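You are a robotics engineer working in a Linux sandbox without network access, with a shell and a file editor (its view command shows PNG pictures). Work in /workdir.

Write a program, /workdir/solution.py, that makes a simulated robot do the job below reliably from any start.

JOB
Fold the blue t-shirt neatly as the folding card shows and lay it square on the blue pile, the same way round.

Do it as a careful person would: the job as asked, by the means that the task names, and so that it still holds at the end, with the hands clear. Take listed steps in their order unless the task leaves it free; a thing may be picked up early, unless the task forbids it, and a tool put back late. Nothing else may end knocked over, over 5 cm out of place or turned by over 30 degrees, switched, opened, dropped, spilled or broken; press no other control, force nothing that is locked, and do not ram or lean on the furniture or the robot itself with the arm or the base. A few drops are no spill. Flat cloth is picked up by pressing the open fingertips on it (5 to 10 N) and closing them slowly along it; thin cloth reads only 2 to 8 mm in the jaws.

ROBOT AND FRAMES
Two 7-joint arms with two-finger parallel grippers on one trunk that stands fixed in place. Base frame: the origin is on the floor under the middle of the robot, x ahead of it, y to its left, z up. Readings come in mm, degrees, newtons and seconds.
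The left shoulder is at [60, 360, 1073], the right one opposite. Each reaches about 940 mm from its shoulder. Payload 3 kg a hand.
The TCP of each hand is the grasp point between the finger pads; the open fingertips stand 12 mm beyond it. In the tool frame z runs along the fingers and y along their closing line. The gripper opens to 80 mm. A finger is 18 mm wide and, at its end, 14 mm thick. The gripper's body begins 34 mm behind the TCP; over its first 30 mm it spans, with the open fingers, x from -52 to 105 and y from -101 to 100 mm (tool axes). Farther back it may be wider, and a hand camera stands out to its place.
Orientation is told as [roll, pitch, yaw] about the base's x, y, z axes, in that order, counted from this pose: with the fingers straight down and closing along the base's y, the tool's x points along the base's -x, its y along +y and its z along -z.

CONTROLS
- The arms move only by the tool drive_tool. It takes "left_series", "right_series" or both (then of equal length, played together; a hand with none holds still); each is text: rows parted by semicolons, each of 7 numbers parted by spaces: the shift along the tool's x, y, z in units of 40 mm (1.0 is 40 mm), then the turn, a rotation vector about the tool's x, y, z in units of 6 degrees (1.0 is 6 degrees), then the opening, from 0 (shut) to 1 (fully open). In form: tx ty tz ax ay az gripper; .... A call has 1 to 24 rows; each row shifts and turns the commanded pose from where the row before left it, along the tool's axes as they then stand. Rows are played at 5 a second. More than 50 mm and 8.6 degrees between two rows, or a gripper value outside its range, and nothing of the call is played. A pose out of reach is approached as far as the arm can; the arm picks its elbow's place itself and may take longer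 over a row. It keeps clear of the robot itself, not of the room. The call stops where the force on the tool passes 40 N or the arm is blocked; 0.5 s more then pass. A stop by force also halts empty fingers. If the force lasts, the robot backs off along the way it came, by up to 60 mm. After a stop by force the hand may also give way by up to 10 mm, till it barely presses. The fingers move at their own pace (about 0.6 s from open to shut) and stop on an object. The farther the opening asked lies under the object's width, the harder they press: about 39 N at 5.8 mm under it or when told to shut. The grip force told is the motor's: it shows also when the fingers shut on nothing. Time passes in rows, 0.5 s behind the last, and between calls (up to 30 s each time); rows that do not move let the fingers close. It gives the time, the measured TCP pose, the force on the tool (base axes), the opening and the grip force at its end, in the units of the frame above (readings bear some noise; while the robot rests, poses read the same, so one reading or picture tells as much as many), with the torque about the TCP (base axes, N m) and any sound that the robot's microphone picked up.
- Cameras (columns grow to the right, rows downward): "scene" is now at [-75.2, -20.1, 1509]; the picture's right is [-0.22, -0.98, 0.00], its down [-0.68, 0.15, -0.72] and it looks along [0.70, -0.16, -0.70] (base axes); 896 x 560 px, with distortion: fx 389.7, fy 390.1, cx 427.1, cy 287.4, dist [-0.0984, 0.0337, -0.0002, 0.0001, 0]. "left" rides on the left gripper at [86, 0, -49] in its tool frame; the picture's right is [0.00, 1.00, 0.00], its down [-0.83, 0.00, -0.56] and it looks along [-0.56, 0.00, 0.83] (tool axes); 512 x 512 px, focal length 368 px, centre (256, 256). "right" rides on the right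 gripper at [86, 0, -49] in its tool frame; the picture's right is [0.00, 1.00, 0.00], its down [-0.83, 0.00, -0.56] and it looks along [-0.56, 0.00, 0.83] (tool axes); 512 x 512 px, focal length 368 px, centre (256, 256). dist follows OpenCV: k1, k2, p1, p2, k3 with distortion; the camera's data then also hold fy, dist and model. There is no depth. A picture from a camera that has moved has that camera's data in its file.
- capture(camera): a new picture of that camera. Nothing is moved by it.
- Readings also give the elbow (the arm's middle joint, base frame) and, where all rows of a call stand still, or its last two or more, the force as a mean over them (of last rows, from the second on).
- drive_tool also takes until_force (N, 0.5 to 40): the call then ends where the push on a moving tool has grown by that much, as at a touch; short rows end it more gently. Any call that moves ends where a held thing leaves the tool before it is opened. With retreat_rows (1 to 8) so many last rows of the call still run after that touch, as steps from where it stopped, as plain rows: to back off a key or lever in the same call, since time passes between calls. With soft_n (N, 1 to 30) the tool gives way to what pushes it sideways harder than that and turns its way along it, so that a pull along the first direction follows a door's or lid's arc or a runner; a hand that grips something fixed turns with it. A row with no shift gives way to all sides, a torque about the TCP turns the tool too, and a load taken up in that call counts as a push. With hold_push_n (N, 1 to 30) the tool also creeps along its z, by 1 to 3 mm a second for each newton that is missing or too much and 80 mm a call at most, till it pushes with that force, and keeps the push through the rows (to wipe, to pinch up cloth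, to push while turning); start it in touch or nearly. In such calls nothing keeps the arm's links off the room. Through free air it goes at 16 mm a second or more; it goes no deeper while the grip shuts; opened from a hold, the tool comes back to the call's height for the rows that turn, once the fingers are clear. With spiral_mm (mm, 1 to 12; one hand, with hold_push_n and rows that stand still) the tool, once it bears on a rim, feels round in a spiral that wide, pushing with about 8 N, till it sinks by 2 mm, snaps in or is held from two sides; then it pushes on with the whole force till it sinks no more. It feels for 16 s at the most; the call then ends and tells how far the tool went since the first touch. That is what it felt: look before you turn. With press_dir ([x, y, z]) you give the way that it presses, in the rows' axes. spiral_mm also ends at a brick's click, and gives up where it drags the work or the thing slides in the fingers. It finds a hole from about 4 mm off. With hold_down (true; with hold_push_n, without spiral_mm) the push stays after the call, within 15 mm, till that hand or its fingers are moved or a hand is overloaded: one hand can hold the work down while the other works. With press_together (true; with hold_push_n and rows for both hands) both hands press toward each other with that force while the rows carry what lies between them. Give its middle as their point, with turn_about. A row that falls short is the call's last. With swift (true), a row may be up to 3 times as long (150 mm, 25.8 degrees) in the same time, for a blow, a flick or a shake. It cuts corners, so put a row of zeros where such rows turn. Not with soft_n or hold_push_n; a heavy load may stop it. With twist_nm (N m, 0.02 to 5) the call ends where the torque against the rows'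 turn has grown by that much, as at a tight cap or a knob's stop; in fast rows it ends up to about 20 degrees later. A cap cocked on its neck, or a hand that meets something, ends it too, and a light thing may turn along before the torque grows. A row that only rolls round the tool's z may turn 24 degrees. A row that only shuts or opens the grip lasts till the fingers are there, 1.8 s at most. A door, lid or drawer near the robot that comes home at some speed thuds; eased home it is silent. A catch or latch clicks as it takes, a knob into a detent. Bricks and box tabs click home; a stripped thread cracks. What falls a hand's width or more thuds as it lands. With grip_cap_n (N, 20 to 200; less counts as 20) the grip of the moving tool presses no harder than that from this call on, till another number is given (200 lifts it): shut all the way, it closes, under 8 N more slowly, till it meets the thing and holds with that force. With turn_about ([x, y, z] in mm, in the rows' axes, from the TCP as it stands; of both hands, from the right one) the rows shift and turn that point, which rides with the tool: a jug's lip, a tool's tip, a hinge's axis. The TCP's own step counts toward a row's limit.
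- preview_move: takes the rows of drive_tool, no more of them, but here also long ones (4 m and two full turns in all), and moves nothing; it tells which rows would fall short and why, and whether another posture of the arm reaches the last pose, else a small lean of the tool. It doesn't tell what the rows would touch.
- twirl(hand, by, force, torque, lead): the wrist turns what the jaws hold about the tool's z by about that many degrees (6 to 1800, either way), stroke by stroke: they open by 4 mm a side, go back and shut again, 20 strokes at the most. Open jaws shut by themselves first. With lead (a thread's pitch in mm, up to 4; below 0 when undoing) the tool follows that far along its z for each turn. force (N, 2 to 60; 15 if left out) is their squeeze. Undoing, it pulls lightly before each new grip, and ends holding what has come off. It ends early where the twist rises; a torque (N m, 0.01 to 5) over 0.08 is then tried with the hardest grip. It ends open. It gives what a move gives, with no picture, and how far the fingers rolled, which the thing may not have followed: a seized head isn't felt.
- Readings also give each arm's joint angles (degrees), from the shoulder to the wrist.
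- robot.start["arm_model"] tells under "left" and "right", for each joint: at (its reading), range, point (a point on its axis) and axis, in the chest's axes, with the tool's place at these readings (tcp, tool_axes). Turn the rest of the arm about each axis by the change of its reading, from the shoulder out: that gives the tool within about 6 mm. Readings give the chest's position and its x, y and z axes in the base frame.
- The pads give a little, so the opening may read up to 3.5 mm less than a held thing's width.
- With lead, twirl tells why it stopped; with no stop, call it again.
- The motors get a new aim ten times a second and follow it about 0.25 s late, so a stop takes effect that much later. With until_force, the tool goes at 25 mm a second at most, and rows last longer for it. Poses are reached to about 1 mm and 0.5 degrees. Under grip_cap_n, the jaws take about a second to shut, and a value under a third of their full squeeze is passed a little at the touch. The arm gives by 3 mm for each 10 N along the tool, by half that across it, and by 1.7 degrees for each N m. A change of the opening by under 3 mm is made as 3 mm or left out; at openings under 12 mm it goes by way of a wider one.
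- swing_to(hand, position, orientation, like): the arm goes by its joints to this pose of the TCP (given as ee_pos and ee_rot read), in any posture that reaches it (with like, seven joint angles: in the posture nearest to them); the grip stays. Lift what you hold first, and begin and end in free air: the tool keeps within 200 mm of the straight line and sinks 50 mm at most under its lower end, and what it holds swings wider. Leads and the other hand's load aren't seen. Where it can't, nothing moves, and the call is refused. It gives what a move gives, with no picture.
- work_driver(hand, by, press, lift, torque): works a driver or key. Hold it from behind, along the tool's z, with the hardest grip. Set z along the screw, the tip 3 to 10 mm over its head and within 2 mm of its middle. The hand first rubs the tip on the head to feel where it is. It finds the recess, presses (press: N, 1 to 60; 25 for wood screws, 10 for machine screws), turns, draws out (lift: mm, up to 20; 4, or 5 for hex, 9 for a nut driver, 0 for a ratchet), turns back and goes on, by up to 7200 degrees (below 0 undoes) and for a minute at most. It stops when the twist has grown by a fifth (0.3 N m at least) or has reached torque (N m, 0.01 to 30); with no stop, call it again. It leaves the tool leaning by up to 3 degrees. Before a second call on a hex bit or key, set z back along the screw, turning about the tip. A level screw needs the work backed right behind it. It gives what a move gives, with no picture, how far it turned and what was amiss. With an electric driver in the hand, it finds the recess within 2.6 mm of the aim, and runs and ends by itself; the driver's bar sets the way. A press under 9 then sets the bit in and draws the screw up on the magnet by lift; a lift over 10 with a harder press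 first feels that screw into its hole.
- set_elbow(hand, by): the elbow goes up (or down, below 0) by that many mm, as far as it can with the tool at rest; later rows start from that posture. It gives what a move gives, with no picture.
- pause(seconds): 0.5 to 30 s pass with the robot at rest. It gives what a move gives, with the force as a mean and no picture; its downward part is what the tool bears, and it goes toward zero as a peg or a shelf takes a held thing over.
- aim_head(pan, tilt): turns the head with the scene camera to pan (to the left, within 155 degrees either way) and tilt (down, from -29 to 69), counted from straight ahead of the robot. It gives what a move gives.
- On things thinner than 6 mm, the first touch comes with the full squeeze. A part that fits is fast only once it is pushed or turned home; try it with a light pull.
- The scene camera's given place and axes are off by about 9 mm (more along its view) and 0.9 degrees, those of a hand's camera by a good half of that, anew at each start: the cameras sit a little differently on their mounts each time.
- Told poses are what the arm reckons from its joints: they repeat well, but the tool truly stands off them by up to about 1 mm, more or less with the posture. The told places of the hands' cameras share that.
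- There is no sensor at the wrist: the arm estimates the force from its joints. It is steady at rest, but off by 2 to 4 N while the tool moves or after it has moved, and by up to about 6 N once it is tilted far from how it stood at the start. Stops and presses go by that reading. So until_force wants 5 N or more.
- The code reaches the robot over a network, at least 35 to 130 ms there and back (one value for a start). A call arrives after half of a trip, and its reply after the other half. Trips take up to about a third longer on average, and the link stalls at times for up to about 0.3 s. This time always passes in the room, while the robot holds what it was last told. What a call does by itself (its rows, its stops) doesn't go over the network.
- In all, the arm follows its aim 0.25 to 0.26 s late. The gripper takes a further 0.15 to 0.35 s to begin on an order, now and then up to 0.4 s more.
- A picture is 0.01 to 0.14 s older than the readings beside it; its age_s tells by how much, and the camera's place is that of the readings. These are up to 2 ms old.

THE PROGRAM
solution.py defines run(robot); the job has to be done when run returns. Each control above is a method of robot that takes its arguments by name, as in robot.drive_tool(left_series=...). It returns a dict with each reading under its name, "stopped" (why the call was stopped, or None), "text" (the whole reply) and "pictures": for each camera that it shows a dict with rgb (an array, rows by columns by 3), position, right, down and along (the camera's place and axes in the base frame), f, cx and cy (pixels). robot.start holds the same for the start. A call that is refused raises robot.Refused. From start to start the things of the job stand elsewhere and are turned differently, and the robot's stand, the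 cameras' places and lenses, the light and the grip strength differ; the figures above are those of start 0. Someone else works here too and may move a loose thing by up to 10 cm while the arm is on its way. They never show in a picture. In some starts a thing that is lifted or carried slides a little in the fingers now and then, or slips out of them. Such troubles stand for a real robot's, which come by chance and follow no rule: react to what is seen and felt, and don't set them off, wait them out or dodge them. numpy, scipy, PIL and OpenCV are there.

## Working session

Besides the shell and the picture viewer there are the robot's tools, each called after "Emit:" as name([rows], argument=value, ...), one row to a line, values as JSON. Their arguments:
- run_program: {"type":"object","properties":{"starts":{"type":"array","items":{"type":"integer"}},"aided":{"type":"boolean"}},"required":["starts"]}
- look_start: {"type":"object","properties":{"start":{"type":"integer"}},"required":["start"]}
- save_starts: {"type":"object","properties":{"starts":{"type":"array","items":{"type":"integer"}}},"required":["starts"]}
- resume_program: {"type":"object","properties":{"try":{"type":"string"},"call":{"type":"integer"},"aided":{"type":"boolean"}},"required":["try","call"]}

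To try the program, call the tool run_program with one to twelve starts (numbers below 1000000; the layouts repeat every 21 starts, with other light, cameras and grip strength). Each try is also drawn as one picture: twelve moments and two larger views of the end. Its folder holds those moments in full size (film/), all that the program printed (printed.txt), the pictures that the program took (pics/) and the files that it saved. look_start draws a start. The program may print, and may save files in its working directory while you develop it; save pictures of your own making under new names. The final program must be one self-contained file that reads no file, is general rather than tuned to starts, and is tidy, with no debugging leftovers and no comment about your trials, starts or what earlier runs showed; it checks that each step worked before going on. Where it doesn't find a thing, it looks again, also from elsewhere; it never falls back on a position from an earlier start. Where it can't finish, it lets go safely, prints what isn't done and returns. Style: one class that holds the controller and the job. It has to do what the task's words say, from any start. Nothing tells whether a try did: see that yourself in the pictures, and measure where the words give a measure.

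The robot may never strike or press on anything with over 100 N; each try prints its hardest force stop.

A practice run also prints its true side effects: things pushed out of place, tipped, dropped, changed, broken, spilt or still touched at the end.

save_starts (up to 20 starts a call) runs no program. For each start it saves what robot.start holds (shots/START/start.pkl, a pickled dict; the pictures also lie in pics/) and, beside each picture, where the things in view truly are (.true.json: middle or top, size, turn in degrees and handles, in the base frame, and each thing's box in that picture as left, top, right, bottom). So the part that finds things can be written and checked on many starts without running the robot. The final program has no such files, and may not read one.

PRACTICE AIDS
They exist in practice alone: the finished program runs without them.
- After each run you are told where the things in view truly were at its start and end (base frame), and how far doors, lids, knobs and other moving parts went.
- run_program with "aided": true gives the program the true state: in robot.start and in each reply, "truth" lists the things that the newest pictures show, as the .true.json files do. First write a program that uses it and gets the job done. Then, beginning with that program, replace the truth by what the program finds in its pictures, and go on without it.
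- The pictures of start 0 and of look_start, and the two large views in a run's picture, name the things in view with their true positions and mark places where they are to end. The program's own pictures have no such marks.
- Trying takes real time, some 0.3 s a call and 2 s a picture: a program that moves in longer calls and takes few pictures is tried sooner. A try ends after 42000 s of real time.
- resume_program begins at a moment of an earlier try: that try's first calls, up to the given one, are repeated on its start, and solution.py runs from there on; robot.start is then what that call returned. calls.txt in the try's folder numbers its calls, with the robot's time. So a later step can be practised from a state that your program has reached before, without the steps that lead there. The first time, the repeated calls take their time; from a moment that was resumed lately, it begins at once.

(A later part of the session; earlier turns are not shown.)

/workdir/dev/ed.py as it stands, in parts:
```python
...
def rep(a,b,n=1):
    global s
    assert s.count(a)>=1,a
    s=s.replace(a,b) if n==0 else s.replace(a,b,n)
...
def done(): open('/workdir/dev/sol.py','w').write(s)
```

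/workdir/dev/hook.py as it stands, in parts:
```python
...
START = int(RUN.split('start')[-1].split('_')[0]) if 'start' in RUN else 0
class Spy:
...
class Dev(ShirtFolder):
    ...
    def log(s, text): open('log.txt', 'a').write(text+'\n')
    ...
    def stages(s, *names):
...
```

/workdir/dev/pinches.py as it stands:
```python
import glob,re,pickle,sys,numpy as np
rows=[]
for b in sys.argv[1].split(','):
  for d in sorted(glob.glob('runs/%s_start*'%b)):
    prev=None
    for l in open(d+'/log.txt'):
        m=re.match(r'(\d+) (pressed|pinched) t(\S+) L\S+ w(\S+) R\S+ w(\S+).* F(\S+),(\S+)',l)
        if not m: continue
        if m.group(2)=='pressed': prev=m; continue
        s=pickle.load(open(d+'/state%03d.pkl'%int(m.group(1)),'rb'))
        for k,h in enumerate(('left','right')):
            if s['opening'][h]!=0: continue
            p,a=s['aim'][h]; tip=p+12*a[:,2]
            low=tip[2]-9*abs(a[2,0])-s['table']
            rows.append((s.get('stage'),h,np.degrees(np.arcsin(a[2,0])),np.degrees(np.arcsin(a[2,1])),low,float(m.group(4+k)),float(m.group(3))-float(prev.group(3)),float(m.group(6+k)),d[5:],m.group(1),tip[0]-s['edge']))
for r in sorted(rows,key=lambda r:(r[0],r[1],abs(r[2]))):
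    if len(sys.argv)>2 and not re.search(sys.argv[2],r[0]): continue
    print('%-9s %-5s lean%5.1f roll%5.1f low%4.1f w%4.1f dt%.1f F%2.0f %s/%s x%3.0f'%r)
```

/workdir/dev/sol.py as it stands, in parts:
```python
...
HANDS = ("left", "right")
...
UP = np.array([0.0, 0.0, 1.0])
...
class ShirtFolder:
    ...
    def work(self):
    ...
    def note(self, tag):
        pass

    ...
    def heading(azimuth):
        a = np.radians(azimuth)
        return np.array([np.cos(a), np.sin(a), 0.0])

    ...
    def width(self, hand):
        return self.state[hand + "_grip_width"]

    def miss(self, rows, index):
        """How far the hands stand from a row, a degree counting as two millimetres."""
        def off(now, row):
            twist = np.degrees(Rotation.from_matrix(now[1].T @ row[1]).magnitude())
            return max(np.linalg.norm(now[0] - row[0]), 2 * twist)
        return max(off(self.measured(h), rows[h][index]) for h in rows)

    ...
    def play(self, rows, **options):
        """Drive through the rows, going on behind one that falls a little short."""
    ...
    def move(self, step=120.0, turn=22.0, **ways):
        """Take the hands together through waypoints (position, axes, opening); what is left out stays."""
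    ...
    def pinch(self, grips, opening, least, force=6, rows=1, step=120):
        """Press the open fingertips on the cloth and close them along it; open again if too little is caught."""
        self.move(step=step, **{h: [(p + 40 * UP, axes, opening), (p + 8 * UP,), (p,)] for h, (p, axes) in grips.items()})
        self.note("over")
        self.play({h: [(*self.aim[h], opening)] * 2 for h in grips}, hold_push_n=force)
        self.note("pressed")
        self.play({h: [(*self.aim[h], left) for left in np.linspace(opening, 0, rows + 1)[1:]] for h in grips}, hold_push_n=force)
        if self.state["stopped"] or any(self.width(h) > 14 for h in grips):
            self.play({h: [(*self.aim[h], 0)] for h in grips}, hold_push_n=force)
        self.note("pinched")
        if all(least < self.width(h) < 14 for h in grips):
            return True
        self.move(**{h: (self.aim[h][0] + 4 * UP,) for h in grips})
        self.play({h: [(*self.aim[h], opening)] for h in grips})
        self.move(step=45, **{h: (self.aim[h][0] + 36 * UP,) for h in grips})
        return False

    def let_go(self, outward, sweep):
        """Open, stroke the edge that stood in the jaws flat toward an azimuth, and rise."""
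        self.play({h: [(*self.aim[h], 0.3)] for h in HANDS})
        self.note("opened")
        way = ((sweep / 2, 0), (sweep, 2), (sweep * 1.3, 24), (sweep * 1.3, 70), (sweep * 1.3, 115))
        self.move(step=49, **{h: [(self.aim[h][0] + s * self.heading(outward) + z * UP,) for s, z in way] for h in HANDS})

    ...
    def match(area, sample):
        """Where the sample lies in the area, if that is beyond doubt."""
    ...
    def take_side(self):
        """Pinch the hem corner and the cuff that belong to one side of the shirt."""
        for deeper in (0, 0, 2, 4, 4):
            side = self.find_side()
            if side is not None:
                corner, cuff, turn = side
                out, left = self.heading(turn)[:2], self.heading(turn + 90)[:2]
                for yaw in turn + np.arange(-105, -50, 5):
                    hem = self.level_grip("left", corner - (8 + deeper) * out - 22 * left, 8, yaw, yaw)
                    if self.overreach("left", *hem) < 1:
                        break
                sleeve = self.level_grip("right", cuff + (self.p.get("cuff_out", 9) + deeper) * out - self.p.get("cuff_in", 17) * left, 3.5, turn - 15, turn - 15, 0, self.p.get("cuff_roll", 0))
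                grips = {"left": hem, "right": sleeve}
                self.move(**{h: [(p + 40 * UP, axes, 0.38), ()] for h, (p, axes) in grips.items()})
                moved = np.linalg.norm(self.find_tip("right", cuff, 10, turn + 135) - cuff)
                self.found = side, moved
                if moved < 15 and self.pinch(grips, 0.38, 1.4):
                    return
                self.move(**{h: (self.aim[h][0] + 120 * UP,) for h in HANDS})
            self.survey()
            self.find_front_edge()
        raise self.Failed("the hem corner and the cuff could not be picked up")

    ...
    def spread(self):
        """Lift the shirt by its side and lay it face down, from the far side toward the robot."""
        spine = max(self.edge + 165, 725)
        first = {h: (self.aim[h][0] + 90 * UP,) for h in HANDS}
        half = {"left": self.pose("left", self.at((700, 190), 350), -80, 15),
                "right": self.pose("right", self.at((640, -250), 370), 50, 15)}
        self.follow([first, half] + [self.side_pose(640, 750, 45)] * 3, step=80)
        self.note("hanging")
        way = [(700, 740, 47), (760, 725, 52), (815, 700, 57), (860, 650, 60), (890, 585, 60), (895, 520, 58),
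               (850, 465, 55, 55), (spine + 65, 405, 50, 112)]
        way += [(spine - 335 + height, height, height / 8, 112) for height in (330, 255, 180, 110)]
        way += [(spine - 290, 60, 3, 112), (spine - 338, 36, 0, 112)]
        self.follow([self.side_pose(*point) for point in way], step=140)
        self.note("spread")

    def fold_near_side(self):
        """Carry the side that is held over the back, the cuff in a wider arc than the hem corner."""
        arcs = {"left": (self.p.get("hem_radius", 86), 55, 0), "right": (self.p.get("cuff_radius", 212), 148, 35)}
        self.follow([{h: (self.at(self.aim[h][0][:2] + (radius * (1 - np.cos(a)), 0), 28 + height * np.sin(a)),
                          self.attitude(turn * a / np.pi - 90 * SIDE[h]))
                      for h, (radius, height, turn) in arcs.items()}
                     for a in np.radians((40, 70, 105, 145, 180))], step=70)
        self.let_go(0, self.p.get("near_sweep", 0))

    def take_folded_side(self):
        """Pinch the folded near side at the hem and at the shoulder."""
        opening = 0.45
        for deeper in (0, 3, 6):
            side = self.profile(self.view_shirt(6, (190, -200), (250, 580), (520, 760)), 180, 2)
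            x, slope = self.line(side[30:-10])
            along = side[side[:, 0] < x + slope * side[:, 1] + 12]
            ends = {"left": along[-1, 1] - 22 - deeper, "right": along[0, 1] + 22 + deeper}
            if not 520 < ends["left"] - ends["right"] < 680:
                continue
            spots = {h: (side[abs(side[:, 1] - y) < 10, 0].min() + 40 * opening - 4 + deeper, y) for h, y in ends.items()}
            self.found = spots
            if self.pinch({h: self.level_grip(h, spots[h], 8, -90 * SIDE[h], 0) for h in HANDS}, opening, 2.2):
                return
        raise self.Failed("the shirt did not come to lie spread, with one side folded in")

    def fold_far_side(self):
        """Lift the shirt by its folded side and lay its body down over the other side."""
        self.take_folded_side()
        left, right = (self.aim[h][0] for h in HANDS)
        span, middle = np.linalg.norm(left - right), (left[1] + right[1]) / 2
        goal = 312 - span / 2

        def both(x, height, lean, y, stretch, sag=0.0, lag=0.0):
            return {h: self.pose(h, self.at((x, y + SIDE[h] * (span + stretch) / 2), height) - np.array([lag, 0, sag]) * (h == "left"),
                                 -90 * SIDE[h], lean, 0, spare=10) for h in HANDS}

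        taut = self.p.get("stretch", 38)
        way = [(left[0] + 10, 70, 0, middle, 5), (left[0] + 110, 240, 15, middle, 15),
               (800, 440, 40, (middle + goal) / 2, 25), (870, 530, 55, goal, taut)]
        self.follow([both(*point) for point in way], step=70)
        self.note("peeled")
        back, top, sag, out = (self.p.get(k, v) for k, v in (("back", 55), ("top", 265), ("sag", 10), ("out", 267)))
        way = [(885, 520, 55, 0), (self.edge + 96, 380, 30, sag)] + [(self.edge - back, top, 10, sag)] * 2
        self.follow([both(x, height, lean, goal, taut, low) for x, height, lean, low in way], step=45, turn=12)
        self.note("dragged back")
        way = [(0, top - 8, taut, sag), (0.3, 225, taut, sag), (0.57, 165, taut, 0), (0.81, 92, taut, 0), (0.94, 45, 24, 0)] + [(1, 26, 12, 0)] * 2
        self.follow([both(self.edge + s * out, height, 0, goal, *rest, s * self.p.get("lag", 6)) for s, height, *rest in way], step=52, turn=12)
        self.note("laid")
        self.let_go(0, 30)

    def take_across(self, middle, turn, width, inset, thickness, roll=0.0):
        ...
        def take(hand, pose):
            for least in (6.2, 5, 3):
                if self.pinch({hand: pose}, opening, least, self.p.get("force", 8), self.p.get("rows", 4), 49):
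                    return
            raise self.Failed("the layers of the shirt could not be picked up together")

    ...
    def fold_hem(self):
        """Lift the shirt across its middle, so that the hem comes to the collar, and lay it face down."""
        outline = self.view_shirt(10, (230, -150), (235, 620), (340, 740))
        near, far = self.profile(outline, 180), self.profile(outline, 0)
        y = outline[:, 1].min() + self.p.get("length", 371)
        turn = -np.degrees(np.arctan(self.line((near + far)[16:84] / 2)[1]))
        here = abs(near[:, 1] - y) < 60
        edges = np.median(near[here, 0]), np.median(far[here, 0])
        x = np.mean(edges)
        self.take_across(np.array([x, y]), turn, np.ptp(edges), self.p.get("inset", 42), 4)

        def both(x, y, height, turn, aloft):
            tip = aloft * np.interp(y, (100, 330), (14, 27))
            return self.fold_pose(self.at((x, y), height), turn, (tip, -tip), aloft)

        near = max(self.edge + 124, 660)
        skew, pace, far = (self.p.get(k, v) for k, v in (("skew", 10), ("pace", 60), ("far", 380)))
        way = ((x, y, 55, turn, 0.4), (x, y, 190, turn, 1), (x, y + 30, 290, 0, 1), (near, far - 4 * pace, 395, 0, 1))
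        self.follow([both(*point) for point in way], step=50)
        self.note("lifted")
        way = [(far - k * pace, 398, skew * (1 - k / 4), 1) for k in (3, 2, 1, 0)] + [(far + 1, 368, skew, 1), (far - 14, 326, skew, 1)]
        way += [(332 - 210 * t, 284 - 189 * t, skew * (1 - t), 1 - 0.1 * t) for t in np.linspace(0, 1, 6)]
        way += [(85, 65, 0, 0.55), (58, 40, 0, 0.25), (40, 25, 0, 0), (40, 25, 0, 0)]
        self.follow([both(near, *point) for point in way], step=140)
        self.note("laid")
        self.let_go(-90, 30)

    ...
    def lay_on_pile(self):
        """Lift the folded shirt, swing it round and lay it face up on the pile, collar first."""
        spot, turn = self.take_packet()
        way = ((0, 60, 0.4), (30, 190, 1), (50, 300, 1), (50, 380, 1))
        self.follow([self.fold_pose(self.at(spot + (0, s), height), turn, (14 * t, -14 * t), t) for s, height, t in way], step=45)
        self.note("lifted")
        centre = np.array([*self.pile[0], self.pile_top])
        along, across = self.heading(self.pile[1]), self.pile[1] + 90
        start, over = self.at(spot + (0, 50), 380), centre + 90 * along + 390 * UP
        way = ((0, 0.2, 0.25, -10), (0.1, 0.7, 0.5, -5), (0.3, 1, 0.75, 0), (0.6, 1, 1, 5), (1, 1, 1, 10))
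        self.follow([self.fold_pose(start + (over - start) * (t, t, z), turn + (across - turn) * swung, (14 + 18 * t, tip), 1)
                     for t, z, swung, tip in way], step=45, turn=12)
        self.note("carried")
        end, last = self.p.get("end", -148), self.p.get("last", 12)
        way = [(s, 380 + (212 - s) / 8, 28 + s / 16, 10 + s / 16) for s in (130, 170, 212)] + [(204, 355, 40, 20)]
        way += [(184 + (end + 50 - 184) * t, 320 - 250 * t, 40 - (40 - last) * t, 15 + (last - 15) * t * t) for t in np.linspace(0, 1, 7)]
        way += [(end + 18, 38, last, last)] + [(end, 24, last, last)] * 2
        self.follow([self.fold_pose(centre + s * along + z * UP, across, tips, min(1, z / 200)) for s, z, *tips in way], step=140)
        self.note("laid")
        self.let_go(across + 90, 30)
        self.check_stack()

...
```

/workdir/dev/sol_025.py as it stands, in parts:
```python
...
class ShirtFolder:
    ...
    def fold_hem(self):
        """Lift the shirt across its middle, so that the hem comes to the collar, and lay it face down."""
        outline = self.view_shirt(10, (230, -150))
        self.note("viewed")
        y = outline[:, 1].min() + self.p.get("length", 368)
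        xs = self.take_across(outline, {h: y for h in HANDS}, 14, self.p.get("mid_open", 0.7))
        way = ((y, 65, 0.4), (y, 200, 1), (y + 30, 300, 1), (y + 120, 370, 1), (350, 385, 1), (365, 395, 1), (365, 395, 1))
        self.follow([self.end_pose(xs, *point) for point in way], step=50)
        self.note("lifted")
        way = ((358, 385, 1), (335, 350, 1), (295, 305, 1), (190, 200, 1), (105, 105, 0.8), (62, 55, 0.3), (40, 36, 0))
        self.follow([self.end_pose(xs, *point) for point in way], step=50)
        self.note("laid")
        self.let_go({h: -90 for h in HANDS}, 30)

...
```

```bash
cd /workdir; cat dev/hook.py; cat dev/r16.py; cat dev/r17.py; cat dev/ed.py; cat dev/fake.py; cat dev/ev.py
```

```text
import os, time, pickle, traceback
RUN = os.getcwd()
START = int(RUN.split('start')[-1].split('_')[0]) if 'start' in RUN else 0
class Spy:
    def __init__(s, robot): s.r = robot; s.start = robot.start; s.Refused = robot.Refused; s.n = 0; s.truth = robot.start.get('truth')
    def __getattr__(s, name):
        def f(**kw):
            out = getattr(s.r, name)(**kw); s.n += 1
            if out.get('truth'): s.truth = out['truth']
            if out.get('stopped') and 'until_force' not in kw: open('log.txt', 'a').write('   STOP call %d %s %s\n' % (s.n, name, str(out['stopped'])[:150]))
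            if name != 'capture': open('texts.txt', 'a').write('#%d %s %s\n%s\n' % (s.n, name, {k: str(v)[:60] for k, v in kw.items()}, out.get('text', '')[:900]))
            return out
        return f
class Dev(ShirtFolder):
    shots = ('hanging', 'spread', 'peeled', 'dragged back', 'lifted', 'carried', 'laid')
    def log(s, text): open('log.txt', 'a').write(text+'\n')
    def note(s, tag):
        if tag in s.shots: s.tag = tag; s.look('scene')
        if tag in ('carried', 'touched down', 'laid') and s.p.get('watch'): s.tag = tag; s.look('left')
        if tag == 'pinched':
            for h in HANDS:
                if s.opening[h] == 0 and (h == 'left' or s.stage in ('takeside', 'foldfarside') or s.opening['left'] > 0): s.tag = tag; s.look(h)
        l = s.state; t = [t for t in (s.robot.truth or []) if t.get('name') == 'blue t-shirt']
        i = lambda v: str(np.round(v).astype(int).tolist()).replace(' ', '')
        x = '%d %s t%.1f L%s w%.1f R%s w%.1f' % (s.robot.n, tag, l['time'], i(l['left_ee_pos']), l['left_grip_width'], i(l['right_ee_pos']), l['right_grip_width'])
        if s.p.get('joints'): x += ' J%s%s' % (i(l['left_joint angles']), i(l['right_joint angles']))
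        if tag in ('hanging', 'peeled', 'stretched', 'lifted'): x += ' F%s%s' % (i(l['left_force']), i(l['right_force']))
        if tag in ('over', 'pressed', 'pinched'): x += ' F%.0f,%.0f' % (l['left_force'][2], l['right_force'][2])
        elif t: x += ' own%s neck%s o%.2f top%d' % (i(t[0]['own_corners']), i(t[0]['neck']), t[0]['lies_open'], t[0]['top_z']) + (' box'+i(t[0]['corners']) if tag.startswith('==') else '')
        if tag in ('dragged', 'pushed', 'beside', '== fetch_pile', '== return_pile', '== final', '== find_pile', '== lay_on_pile'):
            x += ' F%s ' % i(l['right_force']) + ' '.join('%s%s/%s' % (t['name'][:12], i(t.get('centre', t.get('top', t.get('middle', 0)))), t.get('yaw')) for t in (s.robot.truth or []) if t.get('name') != 'blue t-shirt')
        s.log(x+' @'+time.strftime('%H:%M'))
        s.save()
    def save(s):
        pickle.dump({k: v for k, v in s.__dict__.items() if k not in ('robot', 'state', 'pictures', 'overview')}, open('state%03d.pkl' % s.robot.n, 'wb'))
    def send(s, rows, **o):
        super().send(rows, **o)
        if not o and (s.miss(rows, -1) > 12 or s.state['stopped']):
            s.log('   SHORT call %d %s %s' % (s.robot.n, {h: (np.round(r[-1][0]).tolist(), np.round(s.measured(h)[0]).tolist()) for h, r in rows.items()}, str(s.state['stopped'])+' | '.join(l for l in s.state['text'].split('\n') if 'row' in l or 'short' in l)[:300]))
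    def look(s, camera):
        p = super().look(camera); os.makedirs('v', exist_ok=True)
        name = 'v/%03d_%s_%s' % (s.robot.n, getattr(s, 'tag', 'x').replace(' ', ''), camera); s.tag = getattr(s, 'stage', 'x')
        cv2.imwrite(name+'.jpg', p['rgb'][..., ::-1], [cv2.IMWRITE_JPEG_QUALITY, 96])
        pickle.dump({k: (np.packbits(v) if k == 'free' else v) for k, v in p.items() if k != 'rgb'}, open(name+'.cam', 'wb'))
        return p
    def stages(s, *names):
        try:
            for n in names:
                s.tag = s.stage = n.replace('_', ''); s.found = None; getattr(s, n)(); s.note('== '+n)
                if s.found is not None: s.log('   found '+repr(s.found).replace('array', '').replace('np.float64', '').replace('\n', ''))
        except Exception:
            s.log(traceback.format_exc())
        if 'find_pile' in names:
            s.log('pile %s top %s edge %s table %s mount %s' % tuple(getattr(s, k, None) for k in ('pile', 'pile_top', 'edge', 'table', 'mount')))
    def attempt(s, step, undone):
        n = step.__name__; s.tag = s.stage = n.replace('_', ''); s.found = None
        def logged():
            try: step()
            except Exception: s.log(traceback.format_exc()); raise
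        ok = super().attempt(logged, undone); s.note('== '+n+('' if ok else ' FAILED'))
        if s.found is not None: s.log('   found '+repr(s.found).replace('array', '').replace('np.float64', '').replace('\n', ''))
        return ok
    def check_stack(s):
        s.log('   found '+repr(s.found).replace('array', '').replace('np.float64', '').replace('\n', '')); s.tag = s.stage = 'checkstack'; super().check_stack()
    def view_shirt(s, height, spots, least, most):
        o = super().view_shirt(height, spots, least, most)
        if s.p.get('stereo') and height > 6:
            keep = dict(s.aim); axes = s.attitude(0, -8)
            for dy in (0, 60):
                ys = (spots[0] - 70, spots[1] - 30) if height == 10 else (140, -250)
                s.move(**{h: [(s.at((s.edge + 60, y + dy), 420) - axes @ CAMERA_IN_TOOL, axes, 1.0), ()] for h, y in zip(HANDS, ys)})
                for h in HANDS[:2 if height == 10 else 1]: s.tag = 'stereo%d' % height; s.look(h)
            s.move(**{h: keep[h] for h in HANDS})
        return o
    def final(s):
        axes = s.attitude(90, 20, 90); eye = s.at(s.pile[0] + (-20, 330), 190); axes = s.attitude(-90, 32, -90)
        s.move(right=[((560, -450, 1100), s.attitude(0)), (eye - axes @ CAMERA_IN_TOOL + 80*UP, axes, 1.0), (eye - axes @ CAMERA_IN_TOOL,), ()]); s.look('right')
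    def watch(s):
        s.p['watch'] = dict(left=[((620, 400, 1080), s.attitude(-45, 20, -60)), ((720, 120, 1020), s.attitude(-90, 45, -90))])
    def restore(s, run, n):
        s.__dict__.update(pickle.load(open('/workdir/runs/%s/state%03d.pkl' % (run, n), 'rb'))); s.robot.n = n
np.set_printoptions(precision=1, suppress=True, legacy='1.25')
def run(robot):
    s = Dev(Spy(robot)); k=START%12; s.p['joints']=1; s.shots=(); s.p['stereo']=1
    s.p.update(pace=[54,62,70][k%3],skew=[6,13][k//3%2],out=[268,261][k//6],lag=[6,10][k//6])
    s.log(str(s.p))
    s.work(); s.stages('final')
    s.log('edge %s table %s'%(s.edge,s.table))
class T(Dev):
    def tell(s, tag):
        l=s.state; s.log('   %s L %.1f/%.0f R %.1f/%.0f t%.1f'%(tag,l['left_grip_width'],l['left_grip_force'],l['right_grip_width'],l['right_grip_force'],l['time']))
    def pinch(s, grips, opening, least, force=6, rows=1, step=120):
        force=s.p['f']; mode=s.p['mode']
        s.move(step=step, **{h: [(p + 40 * UP, axes, opening), (p + 8 * UP,), (p,)] for h, (p, axes) in grips.items()})
        s.play({h: [(*s.aim[h], opening)] * 2 for h in grips}, hold_push_n=force); s.note('pressed')
        s.play({h: [(*s.aim[h], 0)] for h in grips}, hold_push_n=force, **({'grip_cap_n':35} if mode==0 else {})); s.tell('closed')
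        s.note('pinched')
        s.play({h: [(s.aim[h][0]+6*UP, s.aim[h][1], 0)]*2 for h in grips}, **({'grip_cap_n':35} if mode==1 else {'grip_cap_n':200} if mode==2 else {})); s.tell('raised')
        s.move(**{h: (s.aim[h][0]+70*UP,) for h in grips}); s.tell('lifted'); s.look('right'); s.note('up')
        return True
def run(robot):
    s = T(Spy(robot)); k=START%12; s.shots=()
    s.p.update([dict(cuff_roll=-4),dict(cuff_in=24),dict(cuff_in=21,cuff_out=12),dict(cuff_roll=-7,cuff_in=15)][k%4],f=7,mode=k//4)
    s.log(str(s.p)); s.stages('get_ready','take_side')
import re
s=open('/workdir/dev/sol.py').read()
def rep(a,b,n=1):
    global s
    assert s.count(a)>=1,a
    s=s.replace(a,b) if n==0 else s.replace(a,b,n)
def swap(name,new):
    global s
    m=re.search(r'    def %s\(.*?(?=\n    def |\n    @static|\n    # ---|\Z)'%name,s,re.S); assert m,name
    s=s[:m.start()]+new.strip('\n')+'\n'+s[m.end():]
def done(): open('/workdir/dev/sol.py','w').write(s)
"""a robot that only follows its rows, to catch slips of the pen"""
import sys; sys.path.insert(0,'/workdir'); sys.path.insert(0,'/workdir/dev')
import numpy as np, pickle, os
from scipy.spatial.transform import Rotation as R
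import solution as S
class Fake:
    class Refused(Exception): pass
    def __init__(s): s.start=pickle.load(open('/workdir/shots/0/start.pkl','rb')); s.st={k:v for k,v in s.start.items()}; s.rows=0; s.t=0
    def drive_tool(s,**k):
        D=np.diag([-1.,1,-1]); s.st['stopped']='touch' if 'until_force' in k else None
        assert not (k.get('swift') and 'hold_push_n' in k)
        for h in S.HANDS:
            if h+'_series' not in k: continue
            p=np.array(s.st[h+'_ee_pos'],float); A=R.from_euler('xyz',s.st[h+'_ee_rot'],degrees=True).as_matrix()@D
            rows=[np.array(r.split(),float) for r in k[h+'_series'].split(';')]; assert len(rows)<=24
            for r in rows:
                m=3 if k.get('swift') else 1
                assert np.linalg.norm(r[:3])*40<=50*m and np.linalg.norm(r[3:6])*6<=8.6*m,(r,k)
                p=p+A@r[:3]*40; A=A@R.from_rotvec(r[3:6]*6,degrees=True).as_matrix()
                o=S.ShirtFolder.overreach(h,p,A)
                if o>9: print('   overreach',h,p.round(),round(o))
            if 'until_force' in k: p[2]+=27 if h=='left' else 25
            s.st[h+'_ee_pos']=p; s.st[h+'_ee_rot']=R.from_matrix(A@D).as_euler('xyz',degrees=True); s.st[h+'_grip_width']=max(80*r[6],6)
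        s.st['time']+=len(rows)*.2+.5
        return dict(s.st)
    def swing_to(s,**k): return dict(s.st)
def poly(P):
    P=np.array(P,float); return np.concatenate([np.linspace(a,b,int(np.linalg.norm(b-a))) for a,b in zip(P,np.roll(P,-1,0))])
if __name__=='__main__':
  os.makedirs('/tmp/f',exist_ok=True); os.chdir('/tmp/f')
  for edge in (560,510):
    s=S.ShirtFolder(Fake()); s.edge=edge; s.pile=(np.array([770.,-680]),5.,353,282); s.pile_face=775
    s.note=lambda t:print(t,'%.1f'%s.state['time'],*[np.round(s.measured(h)[0]).astype(int) for h in S.HANDS]) if t not in('over','pressed') else 0
    s.find_side=lambda:(np.array([853.,81]),np.array([645.,-200]),10.)
    n=edge+27; V=[poly([(590,305),(950,305),(975,-120),(955,-275),(800,-355),(590,-330)]),poly([(n,342),(n+276,342),(n+276,-345),(n,-345)]),poly([(n,345),(n+276,345),(n+276,0),(n,0)])]
    s.view_shirt=lambda *a:V.pop(0); s.find_tip=lambda h,xy,*a:xy; s.find_pile=lambda:(setattr(s,'pile',(s.pile[0],20. if s.pile[0][1]>-400 else 3.,353,282)),setattr(s,'pile_face',s.pile_face+11*hasattr(s,'pile_top')),poly([(-130,-100),(100,-100),(100,100),(-130,100)])+s.pile[0])[2]; s.park()
    for n_ in 'take_side spread fold_near_side fold_far_side fold_hem fetch_pile lay_on_pile return_pile'.split(): getattr(s,n_)(); print('==',n_)
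"""top views and height maps in the pile's frame: ev.py batch [cols]"""
import sys,glob,pickle,cv2,re,numpy as np
exec(open('dev/sol.py').read())
def load(f):
    p=pickle.load(open(f[:-4]+'.cam','rb')); p['rgb']=cv2.imread(f)[...,::-1]; p['free']=np.unpackbits(p['free']).reshape(p['rgb'].shape[:2]); return p
s=ShirtFolder.__new__(ShirtFolder); tiles=[]; hts=[]
for d in sorted(glob.glob('runs/%s_start*'%sys.argv[1]),key=lambda d:int(d.split('start')[1])):
    fs=sorted(glob.glob(d+'/v/*_returnpile_right.jpg')); L=open(d+'/log.txt').read().split('\n')
    l=[l for l in L if '== return_pile' in l or '== final' in l]
    if len(fs)<2 or not l: print(d,'unfinished'); continue
    l=l[0]
    pc=[np.array(eval(m)) for m in re.findall(r'folded blue (\[.*?\])',l)]; yaw=[float(m) for m in re.findall(r'folded blue \[.*?\]/(\S+)',l)]
    k=int(np.argmax([p[2] for p in pc])); pc=pc[k]; yaw=yaw[k]+90
    P=[load(fs[-1]),load(fs[-2])]; A=np.array([s.heading(yaw),s.heading(yaw+90),UP]); flat=s.grid((0,0,0),(225,180))@A+(pc[0],pc[1],0)
    zs=np.arange(765,835,1.5); cost=[]
    for z in zs:
        v=[]
        for p in P:
            g=cv2.remap(np.log(p['rgb'].sum(2,dtype=np.float32)+30),s.project(p,flat+z*UP),None,cv2.INTER_LINEAR); g=cv2.GaussianBlur(g,(0,0),.9); g-=cv2.GaussianBlur(g,(0,0),4); v.append(g/np.sqrt(cv2.GaussianBlur(g*g,(0,0),5)+1e-6))
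        cost.append(cv2.GaussianBlur(v[0]*v[1],(0,0),7))
    cost=np.array(cost); H=zs[cost.argmax(0)]-779; q=cost.max(0)
    px=s.project(P[0],flat+792*UP); im=cv2.remap(np.ascontiguousarray(P[0]['rgb'][...,::-1]),px,None,cv2.INTER_LINEAR); im=cv2.convertScaleAbs(im,alpha=190/np.percentile(im[100:350,80:280,0],60))
    o=(s.outlines(P[:1],np.array([pc[0],pc[1],792.]),(250,220),least=50000)[0]-pc[:2])@A[:2,:2].T
    m=np.zeros(H.shape,np.uint8); cv2.fillPoly(m,[(o[:,::-1]+(180,225)).astype(np.int32)],1)
    ok=(cv2.erode(m,np.ones((15,15)))>0)&(q>.3)
    col=cv2.applyColorMap(np.clip(H*255/45,0,255).astype(np.uint8),cv2.COLORMAP_JET)*ok[...,None]
    for t in (im,col): cv2.rectangle(t,(180-143,225-186),(180+143,225+186),(0,255,255),1)
    top=int(re.search(r'top(\d+)',l).group(1))-779; med=np.median(H[ok]); neck=(np.array(eval(re.search(r'neck(\S+)',l).group(1)))-pc)@A.T
    side=lambda sg:np.array([(sg*o[abs(o[:,0]-x)<3,1]).max() for x in range(-160,110,10)]); le,ri=side(1),side(-1)
    ne=np.array([o[abs(o[:,1]-y)<3,0].min() for y in range(-110,111,10)])
    par=' '.join(re.findall(r": ([-\d.]+)[,}]",L[0][L[0].find('),')+1:]))
    print('%-4s %-22s med %2.0f p99 %2.0f top %2d up %2.0f | near %4.0f/%4.0f neck %3.0f,%3.0f | left %3.0f/%3.0f right %3.0f/%3.0f'%(d.split('start')[1],par,med,np.percentile(H[ok],99),top,top-med,np.median(ne),ne.min(),*neck[:2],np.median(le),le.max(),np.median(ri),ri.max()))
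    for t,out in ((im,tiles),(col,hts)):
        t=np.ascontiguousarray(t[::-1,::-1]).astype(np.uint8); cv2.putText(t,d.split('start')[1]+' ('+par+') up %.0f'%(top-med),(5,20),0,.55,(0,0,255) if out is tiles else (255,255,255),2); out.append(t)
for out,f,sc in ((tiles,'a',.9),(hts,'b',.6)):
    while len(out)%6: out.append(out[0]*0)
    cv2.imwrite('pics/%s.jpg'%f,cv2.resize(np.vstack([np.hstack(out[i:i+6]) for i in range(0,len(out),6)]),None,fx=sc,fy=sc,interpolation=cv2.INTER_AREA))
```

```bash
cd /workdir; cat dev/fp.py; python dev/fp.py 033; python dev/pinches.py 032 2>&1 | head -40
```

```text
import glob,re,sys,numpy as np
for b in sys.argv[1:]:
  for d in sorted(glob.glob('runs/%s_start*'%b),key=lambda d:int(d.split('start')[1])):
    L=open(d+'/log.txt').read().split('\n'); g=lambda l,k:np.array(eval(re.search(k+r'(\[\S+)',l).group(1)))
    u=[l for l in L if ' up ' in l][0]; p=[l for l in L if 'pressed' in l][0]; o=g(u,'own')
    print(d.split('start')[1],'%-44s'%re.sub(r"[{}':,]|cuff_",'',L[0]),re.search(r'F\S+',p).group(0),' '.join(l.split(None,1)[1].replace('L ','').replace(' R ',',').split(' t')[0] for l in L if re.match('   (closed|raised|lifted)',l)),'cuff',o[3]-g(u,' R'),'hem',o[0]-g(u,' L'),o[1][2])
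48 roll -4 f 7 mode 0                           F3,5 2.1/30,1.1/1 2.1/30,1.0/0 2.1/30,1.0/0 cuff [-15 -11 -87] hem [  4  15 -10] 742
49 in 24 f 7 mode 0                             F4,7 3.6/22,2.6/4 3.3/22,2.6/4 3.3/22,2.6/4 cuff [-20   1  -3] hem [ 3 27 -3] 741
50 in 21 out 12 f 7 mode 0                      F2,8 3.1/33,2.4/10 3.1/32,2.4/10 3.1/33,2.4/10 cuff [-20  -1  -2] hem [ 0 27  0] 742
51 roll -7 in 15 f 7 mode 0                     F5,7 3.4/42,2.1/42 3.4/42,2.1/42 3.4/42,2.1/42 cuff [-10  -2 -14] hem [ 1 29 -4] 742
52 roll -4 f 7 mode 1                           F4,8 2.7/4,2.2/33 2.5/3,2.2/33 2.5/3,2.2/33 cuff [-17   1  -8] hem [  1  14 -18] 742
53 in 24 f 7 mode 1                             F4,7 3.1/43,2.5/7 3.1/43,2.1/43 3.1/43,2.1/44 cuff [-20  -1  -3] hem [ 0 28 -5] 742
54 in 21 out 12 f 7 mode 1                      F5,8 3.8/8,3.2/5 3.0/40,2.2/40 3.0/40,2.2/40 cuff [-20   2  -3] hem [-4 15 -8] 786
55 roll -7 in 15 f 7 mode 1                     F4,7 3.2/41,2.9/6 3.2/40,1.7/41 3.2/41,1.7/41 cuff [ -8  -3 -14] hem [-1 26 -3] 742
56 roll -4 f 7 mode 2                           F5,7 3.5/14,2.3/9 3.5/14,2.3/9 3.5/14,2.3/9 cuff [-16   1 -10] hem [ 3 28 -2] 742
57 in 24 f 7 mode 2                             F5,8 2.2/31,2.5/8 2.2/31,2.5/8 2.2/31,2.5/8 cuff [-19   1  -3] hem [-1 24 -6] 742
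58 in 21 out 12 f 7 mode 2                      F5,7 3.6/21,2.9/5 3.2/21,2.9/5 3.2/21,2.9/5 cuff [ -8  -1 -13] hem [ 0 24 -1] 742
59 roll -7 in 15 f 7 mode 2                     F4,7 3.8/8,2.9/8 3.8/8,2.9/8 3.8/8,2.9/8 cuff [ -9  -2 -14] hem [ 3 28  1] 741
foldfarside left  lean  0.0 roll  0.4 low 4.1 w 4.0 dt1.6 F 6 032_start43/46 x 36
foldfarside left  lean  0.0 roll  0.0 low 5.1 w 3.6 dt2.0 F 5 032_start47/46 x 90
foldfarside left  lean  0.1 roll  0.4 low 4.4 w 3.8 dt6.1 F 6 032_start36/46 x106
foldfarside left  lean -0.1 roll  0.1 low 4.9 w 3.6 dt1.8 F 7 032_start44/46 x100
foldfarside left  lean -0.1 roll  0.2 low 6.7 w 4.1 dt2.0 F 5 032_start41/46 x 85
foldfarside left  lean -0.1 roll  0.5 low 5.2 w 4.5 dt1.7 F 6 032_start39/47 x 90
foldfarside left  lean  0.1 roll  0.4 low 4.5 w 3.8 dt1.9 F 6 032_start42/46 x 48
foldfarside left  lean -0.2 roll  0.1 low 4.4 w 3.6 dt1.9 F 6 032_start46/47 x 38
foldfarside left  lean -0.2 roll  0.3 low 4.4 w 4.0 dt1.8 F 6 032_start38/67 x 40
foldfarside left  lean  0.3 roll -0.0 low 4.1 w 4.1 dt1.5 F 5 032_start40/47 x 40
foldfarside left  lean -0.4 roll  0.4 low 4.7 w 4.5 dt1.4 F 7 032_start45/46 x 47
foldfarside right lean -0.1 roll -0.1 low 5.7 w 3.8 dt1.9 F 5 032_start42/46 x 54
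foldfarside right lean  0.1 roll  0.1 low 4.4 w 3.6 dt2.0 F 5 032_start47/46 x105
foldfarside right lean -0.1 roll -0.1 low 4.3 w 3.8 dt1.8 F 6 032_start38/67 x 57
foldfarside right lean  0.1 roll  0.0 low 3.7 w 3.6 dt1.6 F 6 032_start43/46 x 53
foldfarside right lean  0.1 roll -0.4 low 5.2 w 3.4 dt1.8 F 5 032_start44/46 x112
foldfarside right lean -0.1 roll -0.5 low 4.3 w 3.6 dt1.9 F 6 032_start46/47 x 54
foldfarside right lean -0.2 roll -0.3 low 3.9 w 4.3 dt6.1 F 6 032_start36/46 x107
foldfarside right lean -0.2 roll  0.2 low 3.3 w 4.1 dt2.0 F 5 032_start41/46 x101
foldfarside right lean  0.3 roll -0.3 low 6.0 w 4.0 dt1.7 F 6 032_start39/47 x 99
foldfarside right lean -0.3 roll -0.5 low 3.6 w 3.4 dt1.4 F 5 032_start45/46 x 46
foldfarside right lean -0.4 roll -0.3 low 4.5 w 4.1 dt1.5 F 6 032_start40/47 x 58
foldhem   left  lean  0.2 roll  0.2 low 4.7 w 7.8 dt8.3 F 9 032_start36/72 x242
foldhem   left  lean -0.2 roll  0.4 low 5.5 w 9.1 dt7.8 F 8 032_start44/79 x228
foldhem   left  lean  0.3 roll  0.2 low 4.2 w 8.1 dt2.6 F 7 032_start39/72 x236
foldhem   left  lean  0.3 roll  0.3 low 4.9 w 7.8 dt7.8 F 8 032_start41/72 x236
foldhem   left  lean  0.3 roll  0.0 low 5.8 w 7.1 dt2.2 F 9 032_start45/72 x219
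foldhem   left  lean  0.3 roll  0.0 low 4.9 w 8.3 dt8.6 F 8 032_start47/71 x226
foldhem   left  lean  3.2 roll  0.1 low 4.8 w 8.8 dt3.2 F 7 032_start42/72 x225
foldhem   left  lean  5.0 roll  0.0 low 5.1 w 7.6 dt7.6 F 8 032_start43/78 x235
foldhem   left  lean  5.1 roll  0.1 low 4.6 w 6.0 dt3.8 F 8 032_start43/71 x235
foldhem   left  lean  5.9 roll  0.4 low 3.9 w 8.4 dt3.1 F10 032_start40/72 x238
foldhem   left  lean  6.1 roll  0.3 low 4.1 w 8.1 dt7.8 F 8 032_start46/72 x233
foldhem   left  lean  6.2 roll  0.2 low 3.9 w 9.0 dt8.3 F 8 032_start38/92 x237
foldhem   right lean-12.0 roll  0.5 low 2.9 w 8.4 dt7.2 F11 032_start41/67 x 59
foldhem   right lean-12.5 roll  0.0 low 4.5 w 7.8 dt7.0 F 8 032_start47/66 x 53
foldhem   right lean-12.6 roll  0.3 low 4.2 w 6.2 dt2.2 F 8 032_start44/67 x 49
foldhem   right lean-12.6 roll  0.1 low 4.4 w 8.3 dt7.9 F 6 032_start44/74 x 48
foldhem   right lean-12.7 roll  0.2 low 4.5 w 8.6 dt8.3 F 8 032_start36/67 x 62
foldhem   right lean-12.7 roll -0.4 low 5.2 w 7.3 dt3.4 F 8 032_start39/67 x 56
```

```bash
cd /workdir; cat dev/pinches.py; sed -n 1,14p runs/032_start47/texts.txt; cat > dev/gw.py <<'E'
import glob,re,sys
for b in sys.argv[1:]:
  for d in sorted(glob.glob('runs/%s_start*'%b),key=lambda d:int(d.split('start')[1])):
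    T=open(d+'/texts.txt').read(); L=open(d+'/log.txt').read().split('\n'); out=[]
    calls={int(m.group(1)):m.group(2) for m in re.finditer(r'^#(\d+) (.*?)(?=^#\d|\Z)',T,re.S|re.M)}
    for l in L:
        m=re.match(r'(\d+) (pinched|firmed)',l)
        if m:
            t=calls[int(m.group(1))]; g=lambda k:float(re.search(k+r': ([-\d.]+)',t).group(1))
            out.append(('>' if m.group(2)=='firmed' else '')+'+'.join('%s%.1f/%.0f'%(h[0],g(h+'_grip_width'),g(h+'_grip_force')) for h in ('left','right') if h+'_series' in t))
    print(d.split('start')[1],' '.join(out))
E
python dev/gw.py 032 031
```

```text
import glob,re,pickle,sys,numpy as np
rows=[]
for b in sys.argv[1].split(','):
  for d in sorted(glob.glob('runs/%s_start*'%b)):
    prev=None
    for l in open(d+'/log.txt'):
        m=re.match(r'(\d+) (pressed|pinched) t(\S+) L\S+ w(\S+) R\S+ w(\S+).* F(\S+),(\S+)',l)
        if not m: continue
        if m.group(2)=='pressed': prev=m; continue
        s=pickle.load(open(d+'/state%03d.pkl'%int(m.group(1)),'rb'))
        for k,h in enumerate(('left','right')):
            if s['opening'][h]!=0: continue
            p,a=s['aim'][h]; tip=p+12*a[:,2]
            low=tip[2]-9*abs(a[2,0])-s['table']
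            rows.append((s.get('stage'),h,np.degrees(np.arcsin(a[2,0])),np.degrees(np.arcsin(a[2,1])),low,float(m.group(4+k)),float(m.group(3))-float(prev.group(3)),float(m.group(6+k)),d[5:],m.group(1),tip[0]-s['edge']))
for r in sorted(rows,key=lambda r:(r[0],r[1],abs(r[2]))):
    if len(sys.argv)>2 and not re.search(sys.argv[2],r[0]): continue
    print('%-9s %-5s lean%5.1f roll%5.1f low%4.1f w%4.1f dt%.1f F%2.0f %s/%s x%3.0f'%r)
#1 drive_tool {'swift': 'True', 'left_series': '0.4095 2.8145 -0.5345 0.0000 0.0000 0.0000 1.0000; 0.4095 2.', 'right_series': '0.1270 -0.9020 -0.1660 0.0000 0.0000 0.0000 1.0000; 0.1270 -'}
time: 1.8
left_ee_pos: [399.5, 620.1, 1099.7]
left_ee_rot: [-0.3, -0.1, 0.0]
left_force: [-2.0, -1.5, -0.6]
left_moment: [0.25, -0.14, -0.02]
left_grip_width: 80.1
left_grip_force: 0.0
left_joint angles: [-0.9, -26.6, -32.9, 137.0, -15.0, 66.7, -24.8]
left_elbow: [-20.1, 404.1, 1387.0]
right_ee_pos: [399.7, -620.1, 1099.8]
right_ee_rot: [0.0, 0.0, 0.1]
right_force: [0.3, 1.4, 0.3]
right_moment: [-0.19, 0.15, -0.14]Traceback (most recent call last):
  File "/workdir/dev/gw.py", line 9, in <module>
    t=calls[int(m.group(1))]; g=lambda k:float(re.search(k+r': ([-\d.]+)',t).group(1))
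      ~~~~~^^^^^^^^^^^^^^^^^
KeyError: 33
```

```bash
cd /workdir; sed -i "s/r'^#(\\\\d+) (.\*?)(?=^#\\\\d|\\\\Z)',T,re.S|re.M/r'#(\\\\d+) (.*?)(?=#\\\\d+ |\\\\Z)',T,re.S/" dev/gw.py; grep -n finditer dev/gw.py; grep -n "^#3[0-5] " runs/032_start47/texts.txt | cut -c1-150; grep -n "pinched" runs/032_start47/log.txt | cut -c1-100
```

```text
5:    calls={int(m.group(1)):m.group(2) for m in re.finditer(r'#(\d+) (.*?)(?=#\d+ |\Z)',T,re.S)}
298:#30 drive_tool {'hold_push_n': '6', 'left_series': '-0.0153 0.0053 0.0054 0.0034 0.0167 0.0381 0.3800; 0.0000 0.', 'right_series': '0.0203 -0.0053
321:#31 drive_tool {'hold_push_n': '6', 'left_series': '0.0000 0.0000 0.0000 0.0000 0.0000 0.0000 0.0000', 'right_series': '0.0000 0.0000 0.0000 0.000
344:#34 drive_tool {'swift': 'True', 'left_series': '-0.1000 -0.0020 -1.1205 0.0000 0.0000 0.0000 0.0000; -0.1000', 'right_series': '0.0000 0.0039 -1.
369:#35 drive_tool {'swift': 'True', 'left_series': '0.0272 1.0008 1.2127 -0.3500 -0.0112 -0.0355 0.0000; -0.0000', 'right_series': '0.0721 -0.9285 1.
6:33 pinched t31.9 L[772,5,759] w2.3 R[598,-279,755] w3.4 J[22,74,7,46,-2,58,-66][9,33,0,126,1,21,8]
17:46 pinched t53.7 L[599,278,757] w3.6 R[614,-322,757] w3.6 J[-3,34,10,125,-15,22,-71][11,34,-6,123
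27:66 pinched t88.4 L[663,291,1001] w63.7 R[560,25,758] w7.8 J[1,14,6,111,-2,55,-102][55,42,-16,114,
30:71 pinched t101.8 L[736,33,757] w8.3 R[554,24,762] w7.3 J[15,63,15,69,-18,50,-143][65,44,-24,119,
44:114 pinched t161.8 L[681,276,1000] w63.4 R[572,20,762] w6.5 J[-17,20,27,106,-10,57,-96][28,42,7,1
47:119 pinched t170.9 L[752,16,760] w9.1 R[567,16,764] w6.5 J[14,73,26,51,-35,65,-140][46,41,-13,118
```

```bash
cd /workdir; sed -i 's/t=calls\[int(m.group(1))\]/t=calls[max(k for k in calls if k<=int(m.group(1)))]/' dev/gw.py; python dev/gw.py 032 031
```

```text
36 l2.2/33+r3.0/8 l3.8/27+r4.3/34 r8.6/7 l7.8/15 r7.8/24 l7.0/33
37 l3.4/32+r1.9/5
38 l3.3/38+r1.2/37 l2.9/38+r2.9/3 l4.0/37+r3.8/37 r7.0/15 l9.0/9 r7.3/34 l7.6/32
39 l2.5/20+r3.2/5 l4.5/20+r4.0/20 r7.3/18 l8.1/20 r8.5/15 l9.9/19
40 l4.1/7+r3.5/6 l4.1/22+r4.1/22 r7.0/19 l8.4/21 r7.8/21 l8.4/22
41 l2.7/20+r3.8/4 l4.1/20+r4.1/20 r8.4/9 l7.8/6 r8.4/17 l8.6/16
42 l2.4/22+r3.5/6 l3.8/22+r3.8/22 r8.0/19 l8.8/18 r8.0/17 l8.8/22
43 l3.2/40+r2.0/41 l4.0/41+r3.6/41 r8.4/7 l6.0/41 l7.6/22 r7.6/14 l8.0/36
44 l3.1/40+r3.4/6 l3.6/40+r3.4/40 r6.2/31 r8.3/12 l9.1/14 r8.3/16 l9.1/14
45 l2.0/41+r2.4/41 l4.5/41+r3.4/41 r7.1/31 l7.1/41 r7.8/32 l7.6/39
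46 l3.1/38+r2.5/16 l3.6/38+r3.6/38 r7.3/11 l8.1/14 r8.7/8 l7.8/32
47 l2.3/37+r3.4/6 l3.6/37+r3.6/37 r7.8/11 l8.3/11 r6.5/37 l9.1/29
24 l3.0/3+r2.9/7 l4.2/29+r4.0/29 r8.2/12 l8.6/9 r8.4/12 l8.4/24
25 l3.3/33+r3.0/9 l5.9/5+r3.6/32 r6.6/24 l7.6/24 r6.9/29 l31.4/0
26 l3.9/9+r3.1/8 l4.3/30+r4.3/30 r8.2/10 l7.8/28 r8.2/27 l7.8/29
27 l2.9/4+r3.5/6 l4.8/21+r3.8/22 r7.6/14 l9.0/21 r7.0/16 l8.8/21
28 l3.4/31+r1.3/31 l2.9/31+r3.5/6 l4.5/31+r3.5/31 r8.2/9 l7.7/27 r7.0/31 l8.8/31
29 l3.6/11+r1.1/40 l3.0/40+r3.6/14 l4.0/40+r3.4/40 r6.1/32 r8.2/8 l8.6/6 r7.0/30 l31.4/1
30 l4.3/6+r3.2/5 l4.7/22+r4.0/22 r8.6/5 l7.6/19 r7.6/16 l8.6/17
31 l2.9/6+r2.7/6 l4.3/26+r3.6/26 r6.4/19 l7.8/7 r8.8/6 l7.9/17
32 l4.2/9+r2.8/6 l3.8/24+r4.0/24 r8.4/8 l8.0/12 r9.2/23 l11.0/24
33 l3.7/9+r3.1/9 l2.8/40+r3.4/40 r6.8/23 l7.0/34 r7.0/27 l10.1/34
34 l3.1/34+r3.1/8 l3.9/34+r3.5/35 r8.6/12 l7.8/17 r7.4/27 l30.8/2
35 l3.1/30+r3.2/8 l5.0/30+r3.8/30 r8.5/18 l7.9/29 r7.7/28 l7.7/26
```

```bash
cd /workdir; cat > /tmp/e.py <<'E'
exec(open('/workdir/dev/ed.py').read())
rep('''    def miss(self, rows, index):''','''    def caught(self, hand):
        """How thick the cloth in the jaws would be without the squeeze."""
        return self.width(hand) + self.state[hand + "_grip_force"] / 45

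    def miss(self, rows, index):''')
rep('''        if all(least < self.width(h) < 14 for h in grips):
            return True
        self.move(**{h: (self.aim[h][0] + 4 * UP,) for h in grips})
        self.play({h: [(*self.aim[h], opening)] for h in grips})
        self.move(step=45, **{h: (self.aim[h][0] + 36 * UP,) for h in grips})
''','''        self.play({h: [(self.aim[h][0] + 5 * UP, self.aim[h][1], 0)] * 2 for h in grips}, grip_cap_n=35)
        self.note("firmed")
        if all(least < self.caught(h) < 15 for h in grips):
            return True
        self.play({h: [(*self.aim[h], opening)] for h in grips}, grip_cap_n=200)
        self.move(step=45, **{h: (self.aim[h][0] + 36 * UP,) for h in grips})
''')
rep('''self.play({h: [(*self.aim[h], 0.3)] for h in HANDS})''','''self.play({h: [(*self.aim[h], 0.3)] for h in HANDS}, grip_cap_n=200)''')
rep('''cuff + (self.p.get("cuff_out", 9) + deeper) * out - self.p.get("cuff_in", 17) * left, 3.5, turn - 15, turn - 15, 0, self.p.get("cuff_roll", 0))''','''cuff + (9 + deeper) * out - 24 * left, 3.5, turn - 15, turn - 15)''')
rep('self.pinch(grips, 0.38, 1.4)','self.pinch(grips, 0.38, 2.3)')
rep('for h in HANDS}, opening, 2.2)','for h in HANDS}, opening, 3)')
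rep('(6.2, 5, 3)','(6.6, 5.4, 3.4)')
rep('''(850, 465, 55, 55), (spine + 65, 405, 50, 112)]''','''(853, 465, 55, 52), (spine + 71, 405, 50, 106)]''')
rep('(spine - 335 + height, height, height / 8, 112)','(spine - 329 + height, height, height / 8, 106)')
rep('[(spine - 290, 60, 3, 112), (spine - 338, 36, 0, 112)]','[(spine - 284, 60, 3, 106), (spine - 332, 36, 0, 106)]')
rep('"cuff_radius", 212','"cuff_radius", 206')
rep('("out", 267)','("out", 261)'); rep('"lag", 6','"lag", 10'); rep('"length", 371','"length", 368')
rep('(("skew", 10), ("pace", 60)','(("skew", 13), ("pace", 68)'); rep('"end", -148','"end", -142')
rep('self.heading(self.pile[1]), self.pile[1] + 90','self.heading(self.pile[1]), self.pile[1] + self.p.get("across", 87)')
done()
E
python /tmp/e.py; git diff --stat 2>/dev/null; ls pics | head -50; grep -n "across" dev/sol.py
```

```text
a.jpg
all0.jpg
all1.jpg
b.jpg
c.jpg
d.jpg
413:        across = (np.eye(3) - rays[..., :, None] * rays[..., None, :]) * seen[..., None, None]
414:        points = np.linalg.solve(across.sum(1), np.einsum("nkij,kj->ni", across, origins)[..., None])[..., 0]
416:        miss = np.einsum("nkij,nkj->nki", across, sight) / np.linalg.norm(sight, axis=2, keepdims=True)
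685:    def take_across(self, middle, turn, width, inset, thickness, roll=0.0):
737:        """Lift the shirt across its middle, so that the hem comes to the collar, and lay it face down."""
745:        self.take_across(np.array([x, y]), turn, np.ptp(edges), self.p.get("inset", 42), 4)
803:        self.take_across(spot, turn, np.ptp(sides), self.p.get("inset2", 46), 7, self.p.get("roll", 6))
813:        along, across = self.heading(self.pile[1]), self.pile[1] + self.p.get("across", 87)
816:        self.follow([self.fold_pose(start + (over - start) * (t, t, z), turn + (across - turn) * swung, (14 + 18 * t, tip), 1)
823:        self.follow([self.fold_pose(centre + s * along + z * UP, across, tips, min(1, z / 200)) for s, z, *tips in way], step=140)
825:        self.let_go(across + 90, 30)
```

```bash
cd /workdir; cat > dev/r18.py <<'E'
def run(robot):
    s = Dev(Spy(robot)); k=START%12; s.p['joints']=1; s.shots=()
    s.p.update(pace=[68,76][k%2],skew=[13,18][k//2%2],top=[265,257,249][k//4])
    s.log(str(s.p))
    s.work(); s.stages('final')
    s.log('edge %s table %s'%(s.edge,s.table))
E
sed -i "s/if tag in ('over', 'pressed', 'pinched')/if tag in ('over', 'pressed', 'pinched', 'firmed')/" dev/hook.py
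cat dev/sol.py dev/hook.py dev/r18.py > solution.py; cp dev/sol.py dev/sol_034.py; python dev/fake.py | tail -40
```

```text
== spread
opened 17.0 [671 283 768] [ 805 -252  768]
== fold_near_side
pinched 21.4 [604 279 760] [ 604 -311  760]
firmed 22.3 [604 279 765] [ 604 -311  765]
peeled 24.8 [ 870  331 1270] [ 870 -297 1270]
dragged back 28.3 [455 331 995] [ 455 -297 1005]
laid 31.2 [761 318 766] [ 771 -284  766]
opened 31.9 [761 318 766] [ 771 -284  766]
== fold_far_side
pinched 39.0 [ 701  283 1000] [576  23 758]
firmed 39.9 [ 701  283 1000] [576  23 763]
pinched 44.6 [ 701  283 1000] [576  23 758]
firmed 45.5 [ 701  283 1000] [576  23 763]
pinched 50.5 [771  23 756] [574  23 765]
firmed 51.4 [771  23 761] [574  23 765]
pinched 56.1 [771  23 756] [574  23 765]
firmed 57.0 [771  23 761] [574  23 765]
lifted 59.5 [ 757  111 1146] [ 559  105 1146]
laid 63.2 [756  40 777] [559  40 776]
opened 63.9 [756  40 777] [559  40 776]
== fold_hem
dragged 77.8 [ 500  450 1100] [ 617 -236  787]
== fetch_pile
pinched 83.9 [ 697  274 1000] [580  13 761]
firmed 84.8 [ 697  274 1000] [580  13 766]
pinched 89.5 [ 697  274 1000] [580  13 761]
firmed 90.4 [ 697  274 1000] [580  13 766]
pinched 95.4 [766  13 759] [578  13 768]
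firmed 96.3 [766  13 764] [578  13 768]
pinched 101.0 [766  13 759] [578  13 768]
firmed 101.9 [766  13 764] [578  13 768]
lifted 104.4 [ 767   68 1131] [ 578   61 1131]
carried 107.9 [ 668 -118 1175] [ 728 -299 1176]
laid 111.2 [ 454 -198  811] [ 510 -378  810]
opened 111.9 [ 454 -198  811] [ 510 -378  810]
== lay_on_pile
beside 118.4 [ 500  450 1100] [561 -81 755]
pushed 122.7 [ 500  450 1100] [ 762 -527  755]
== return_pile
```

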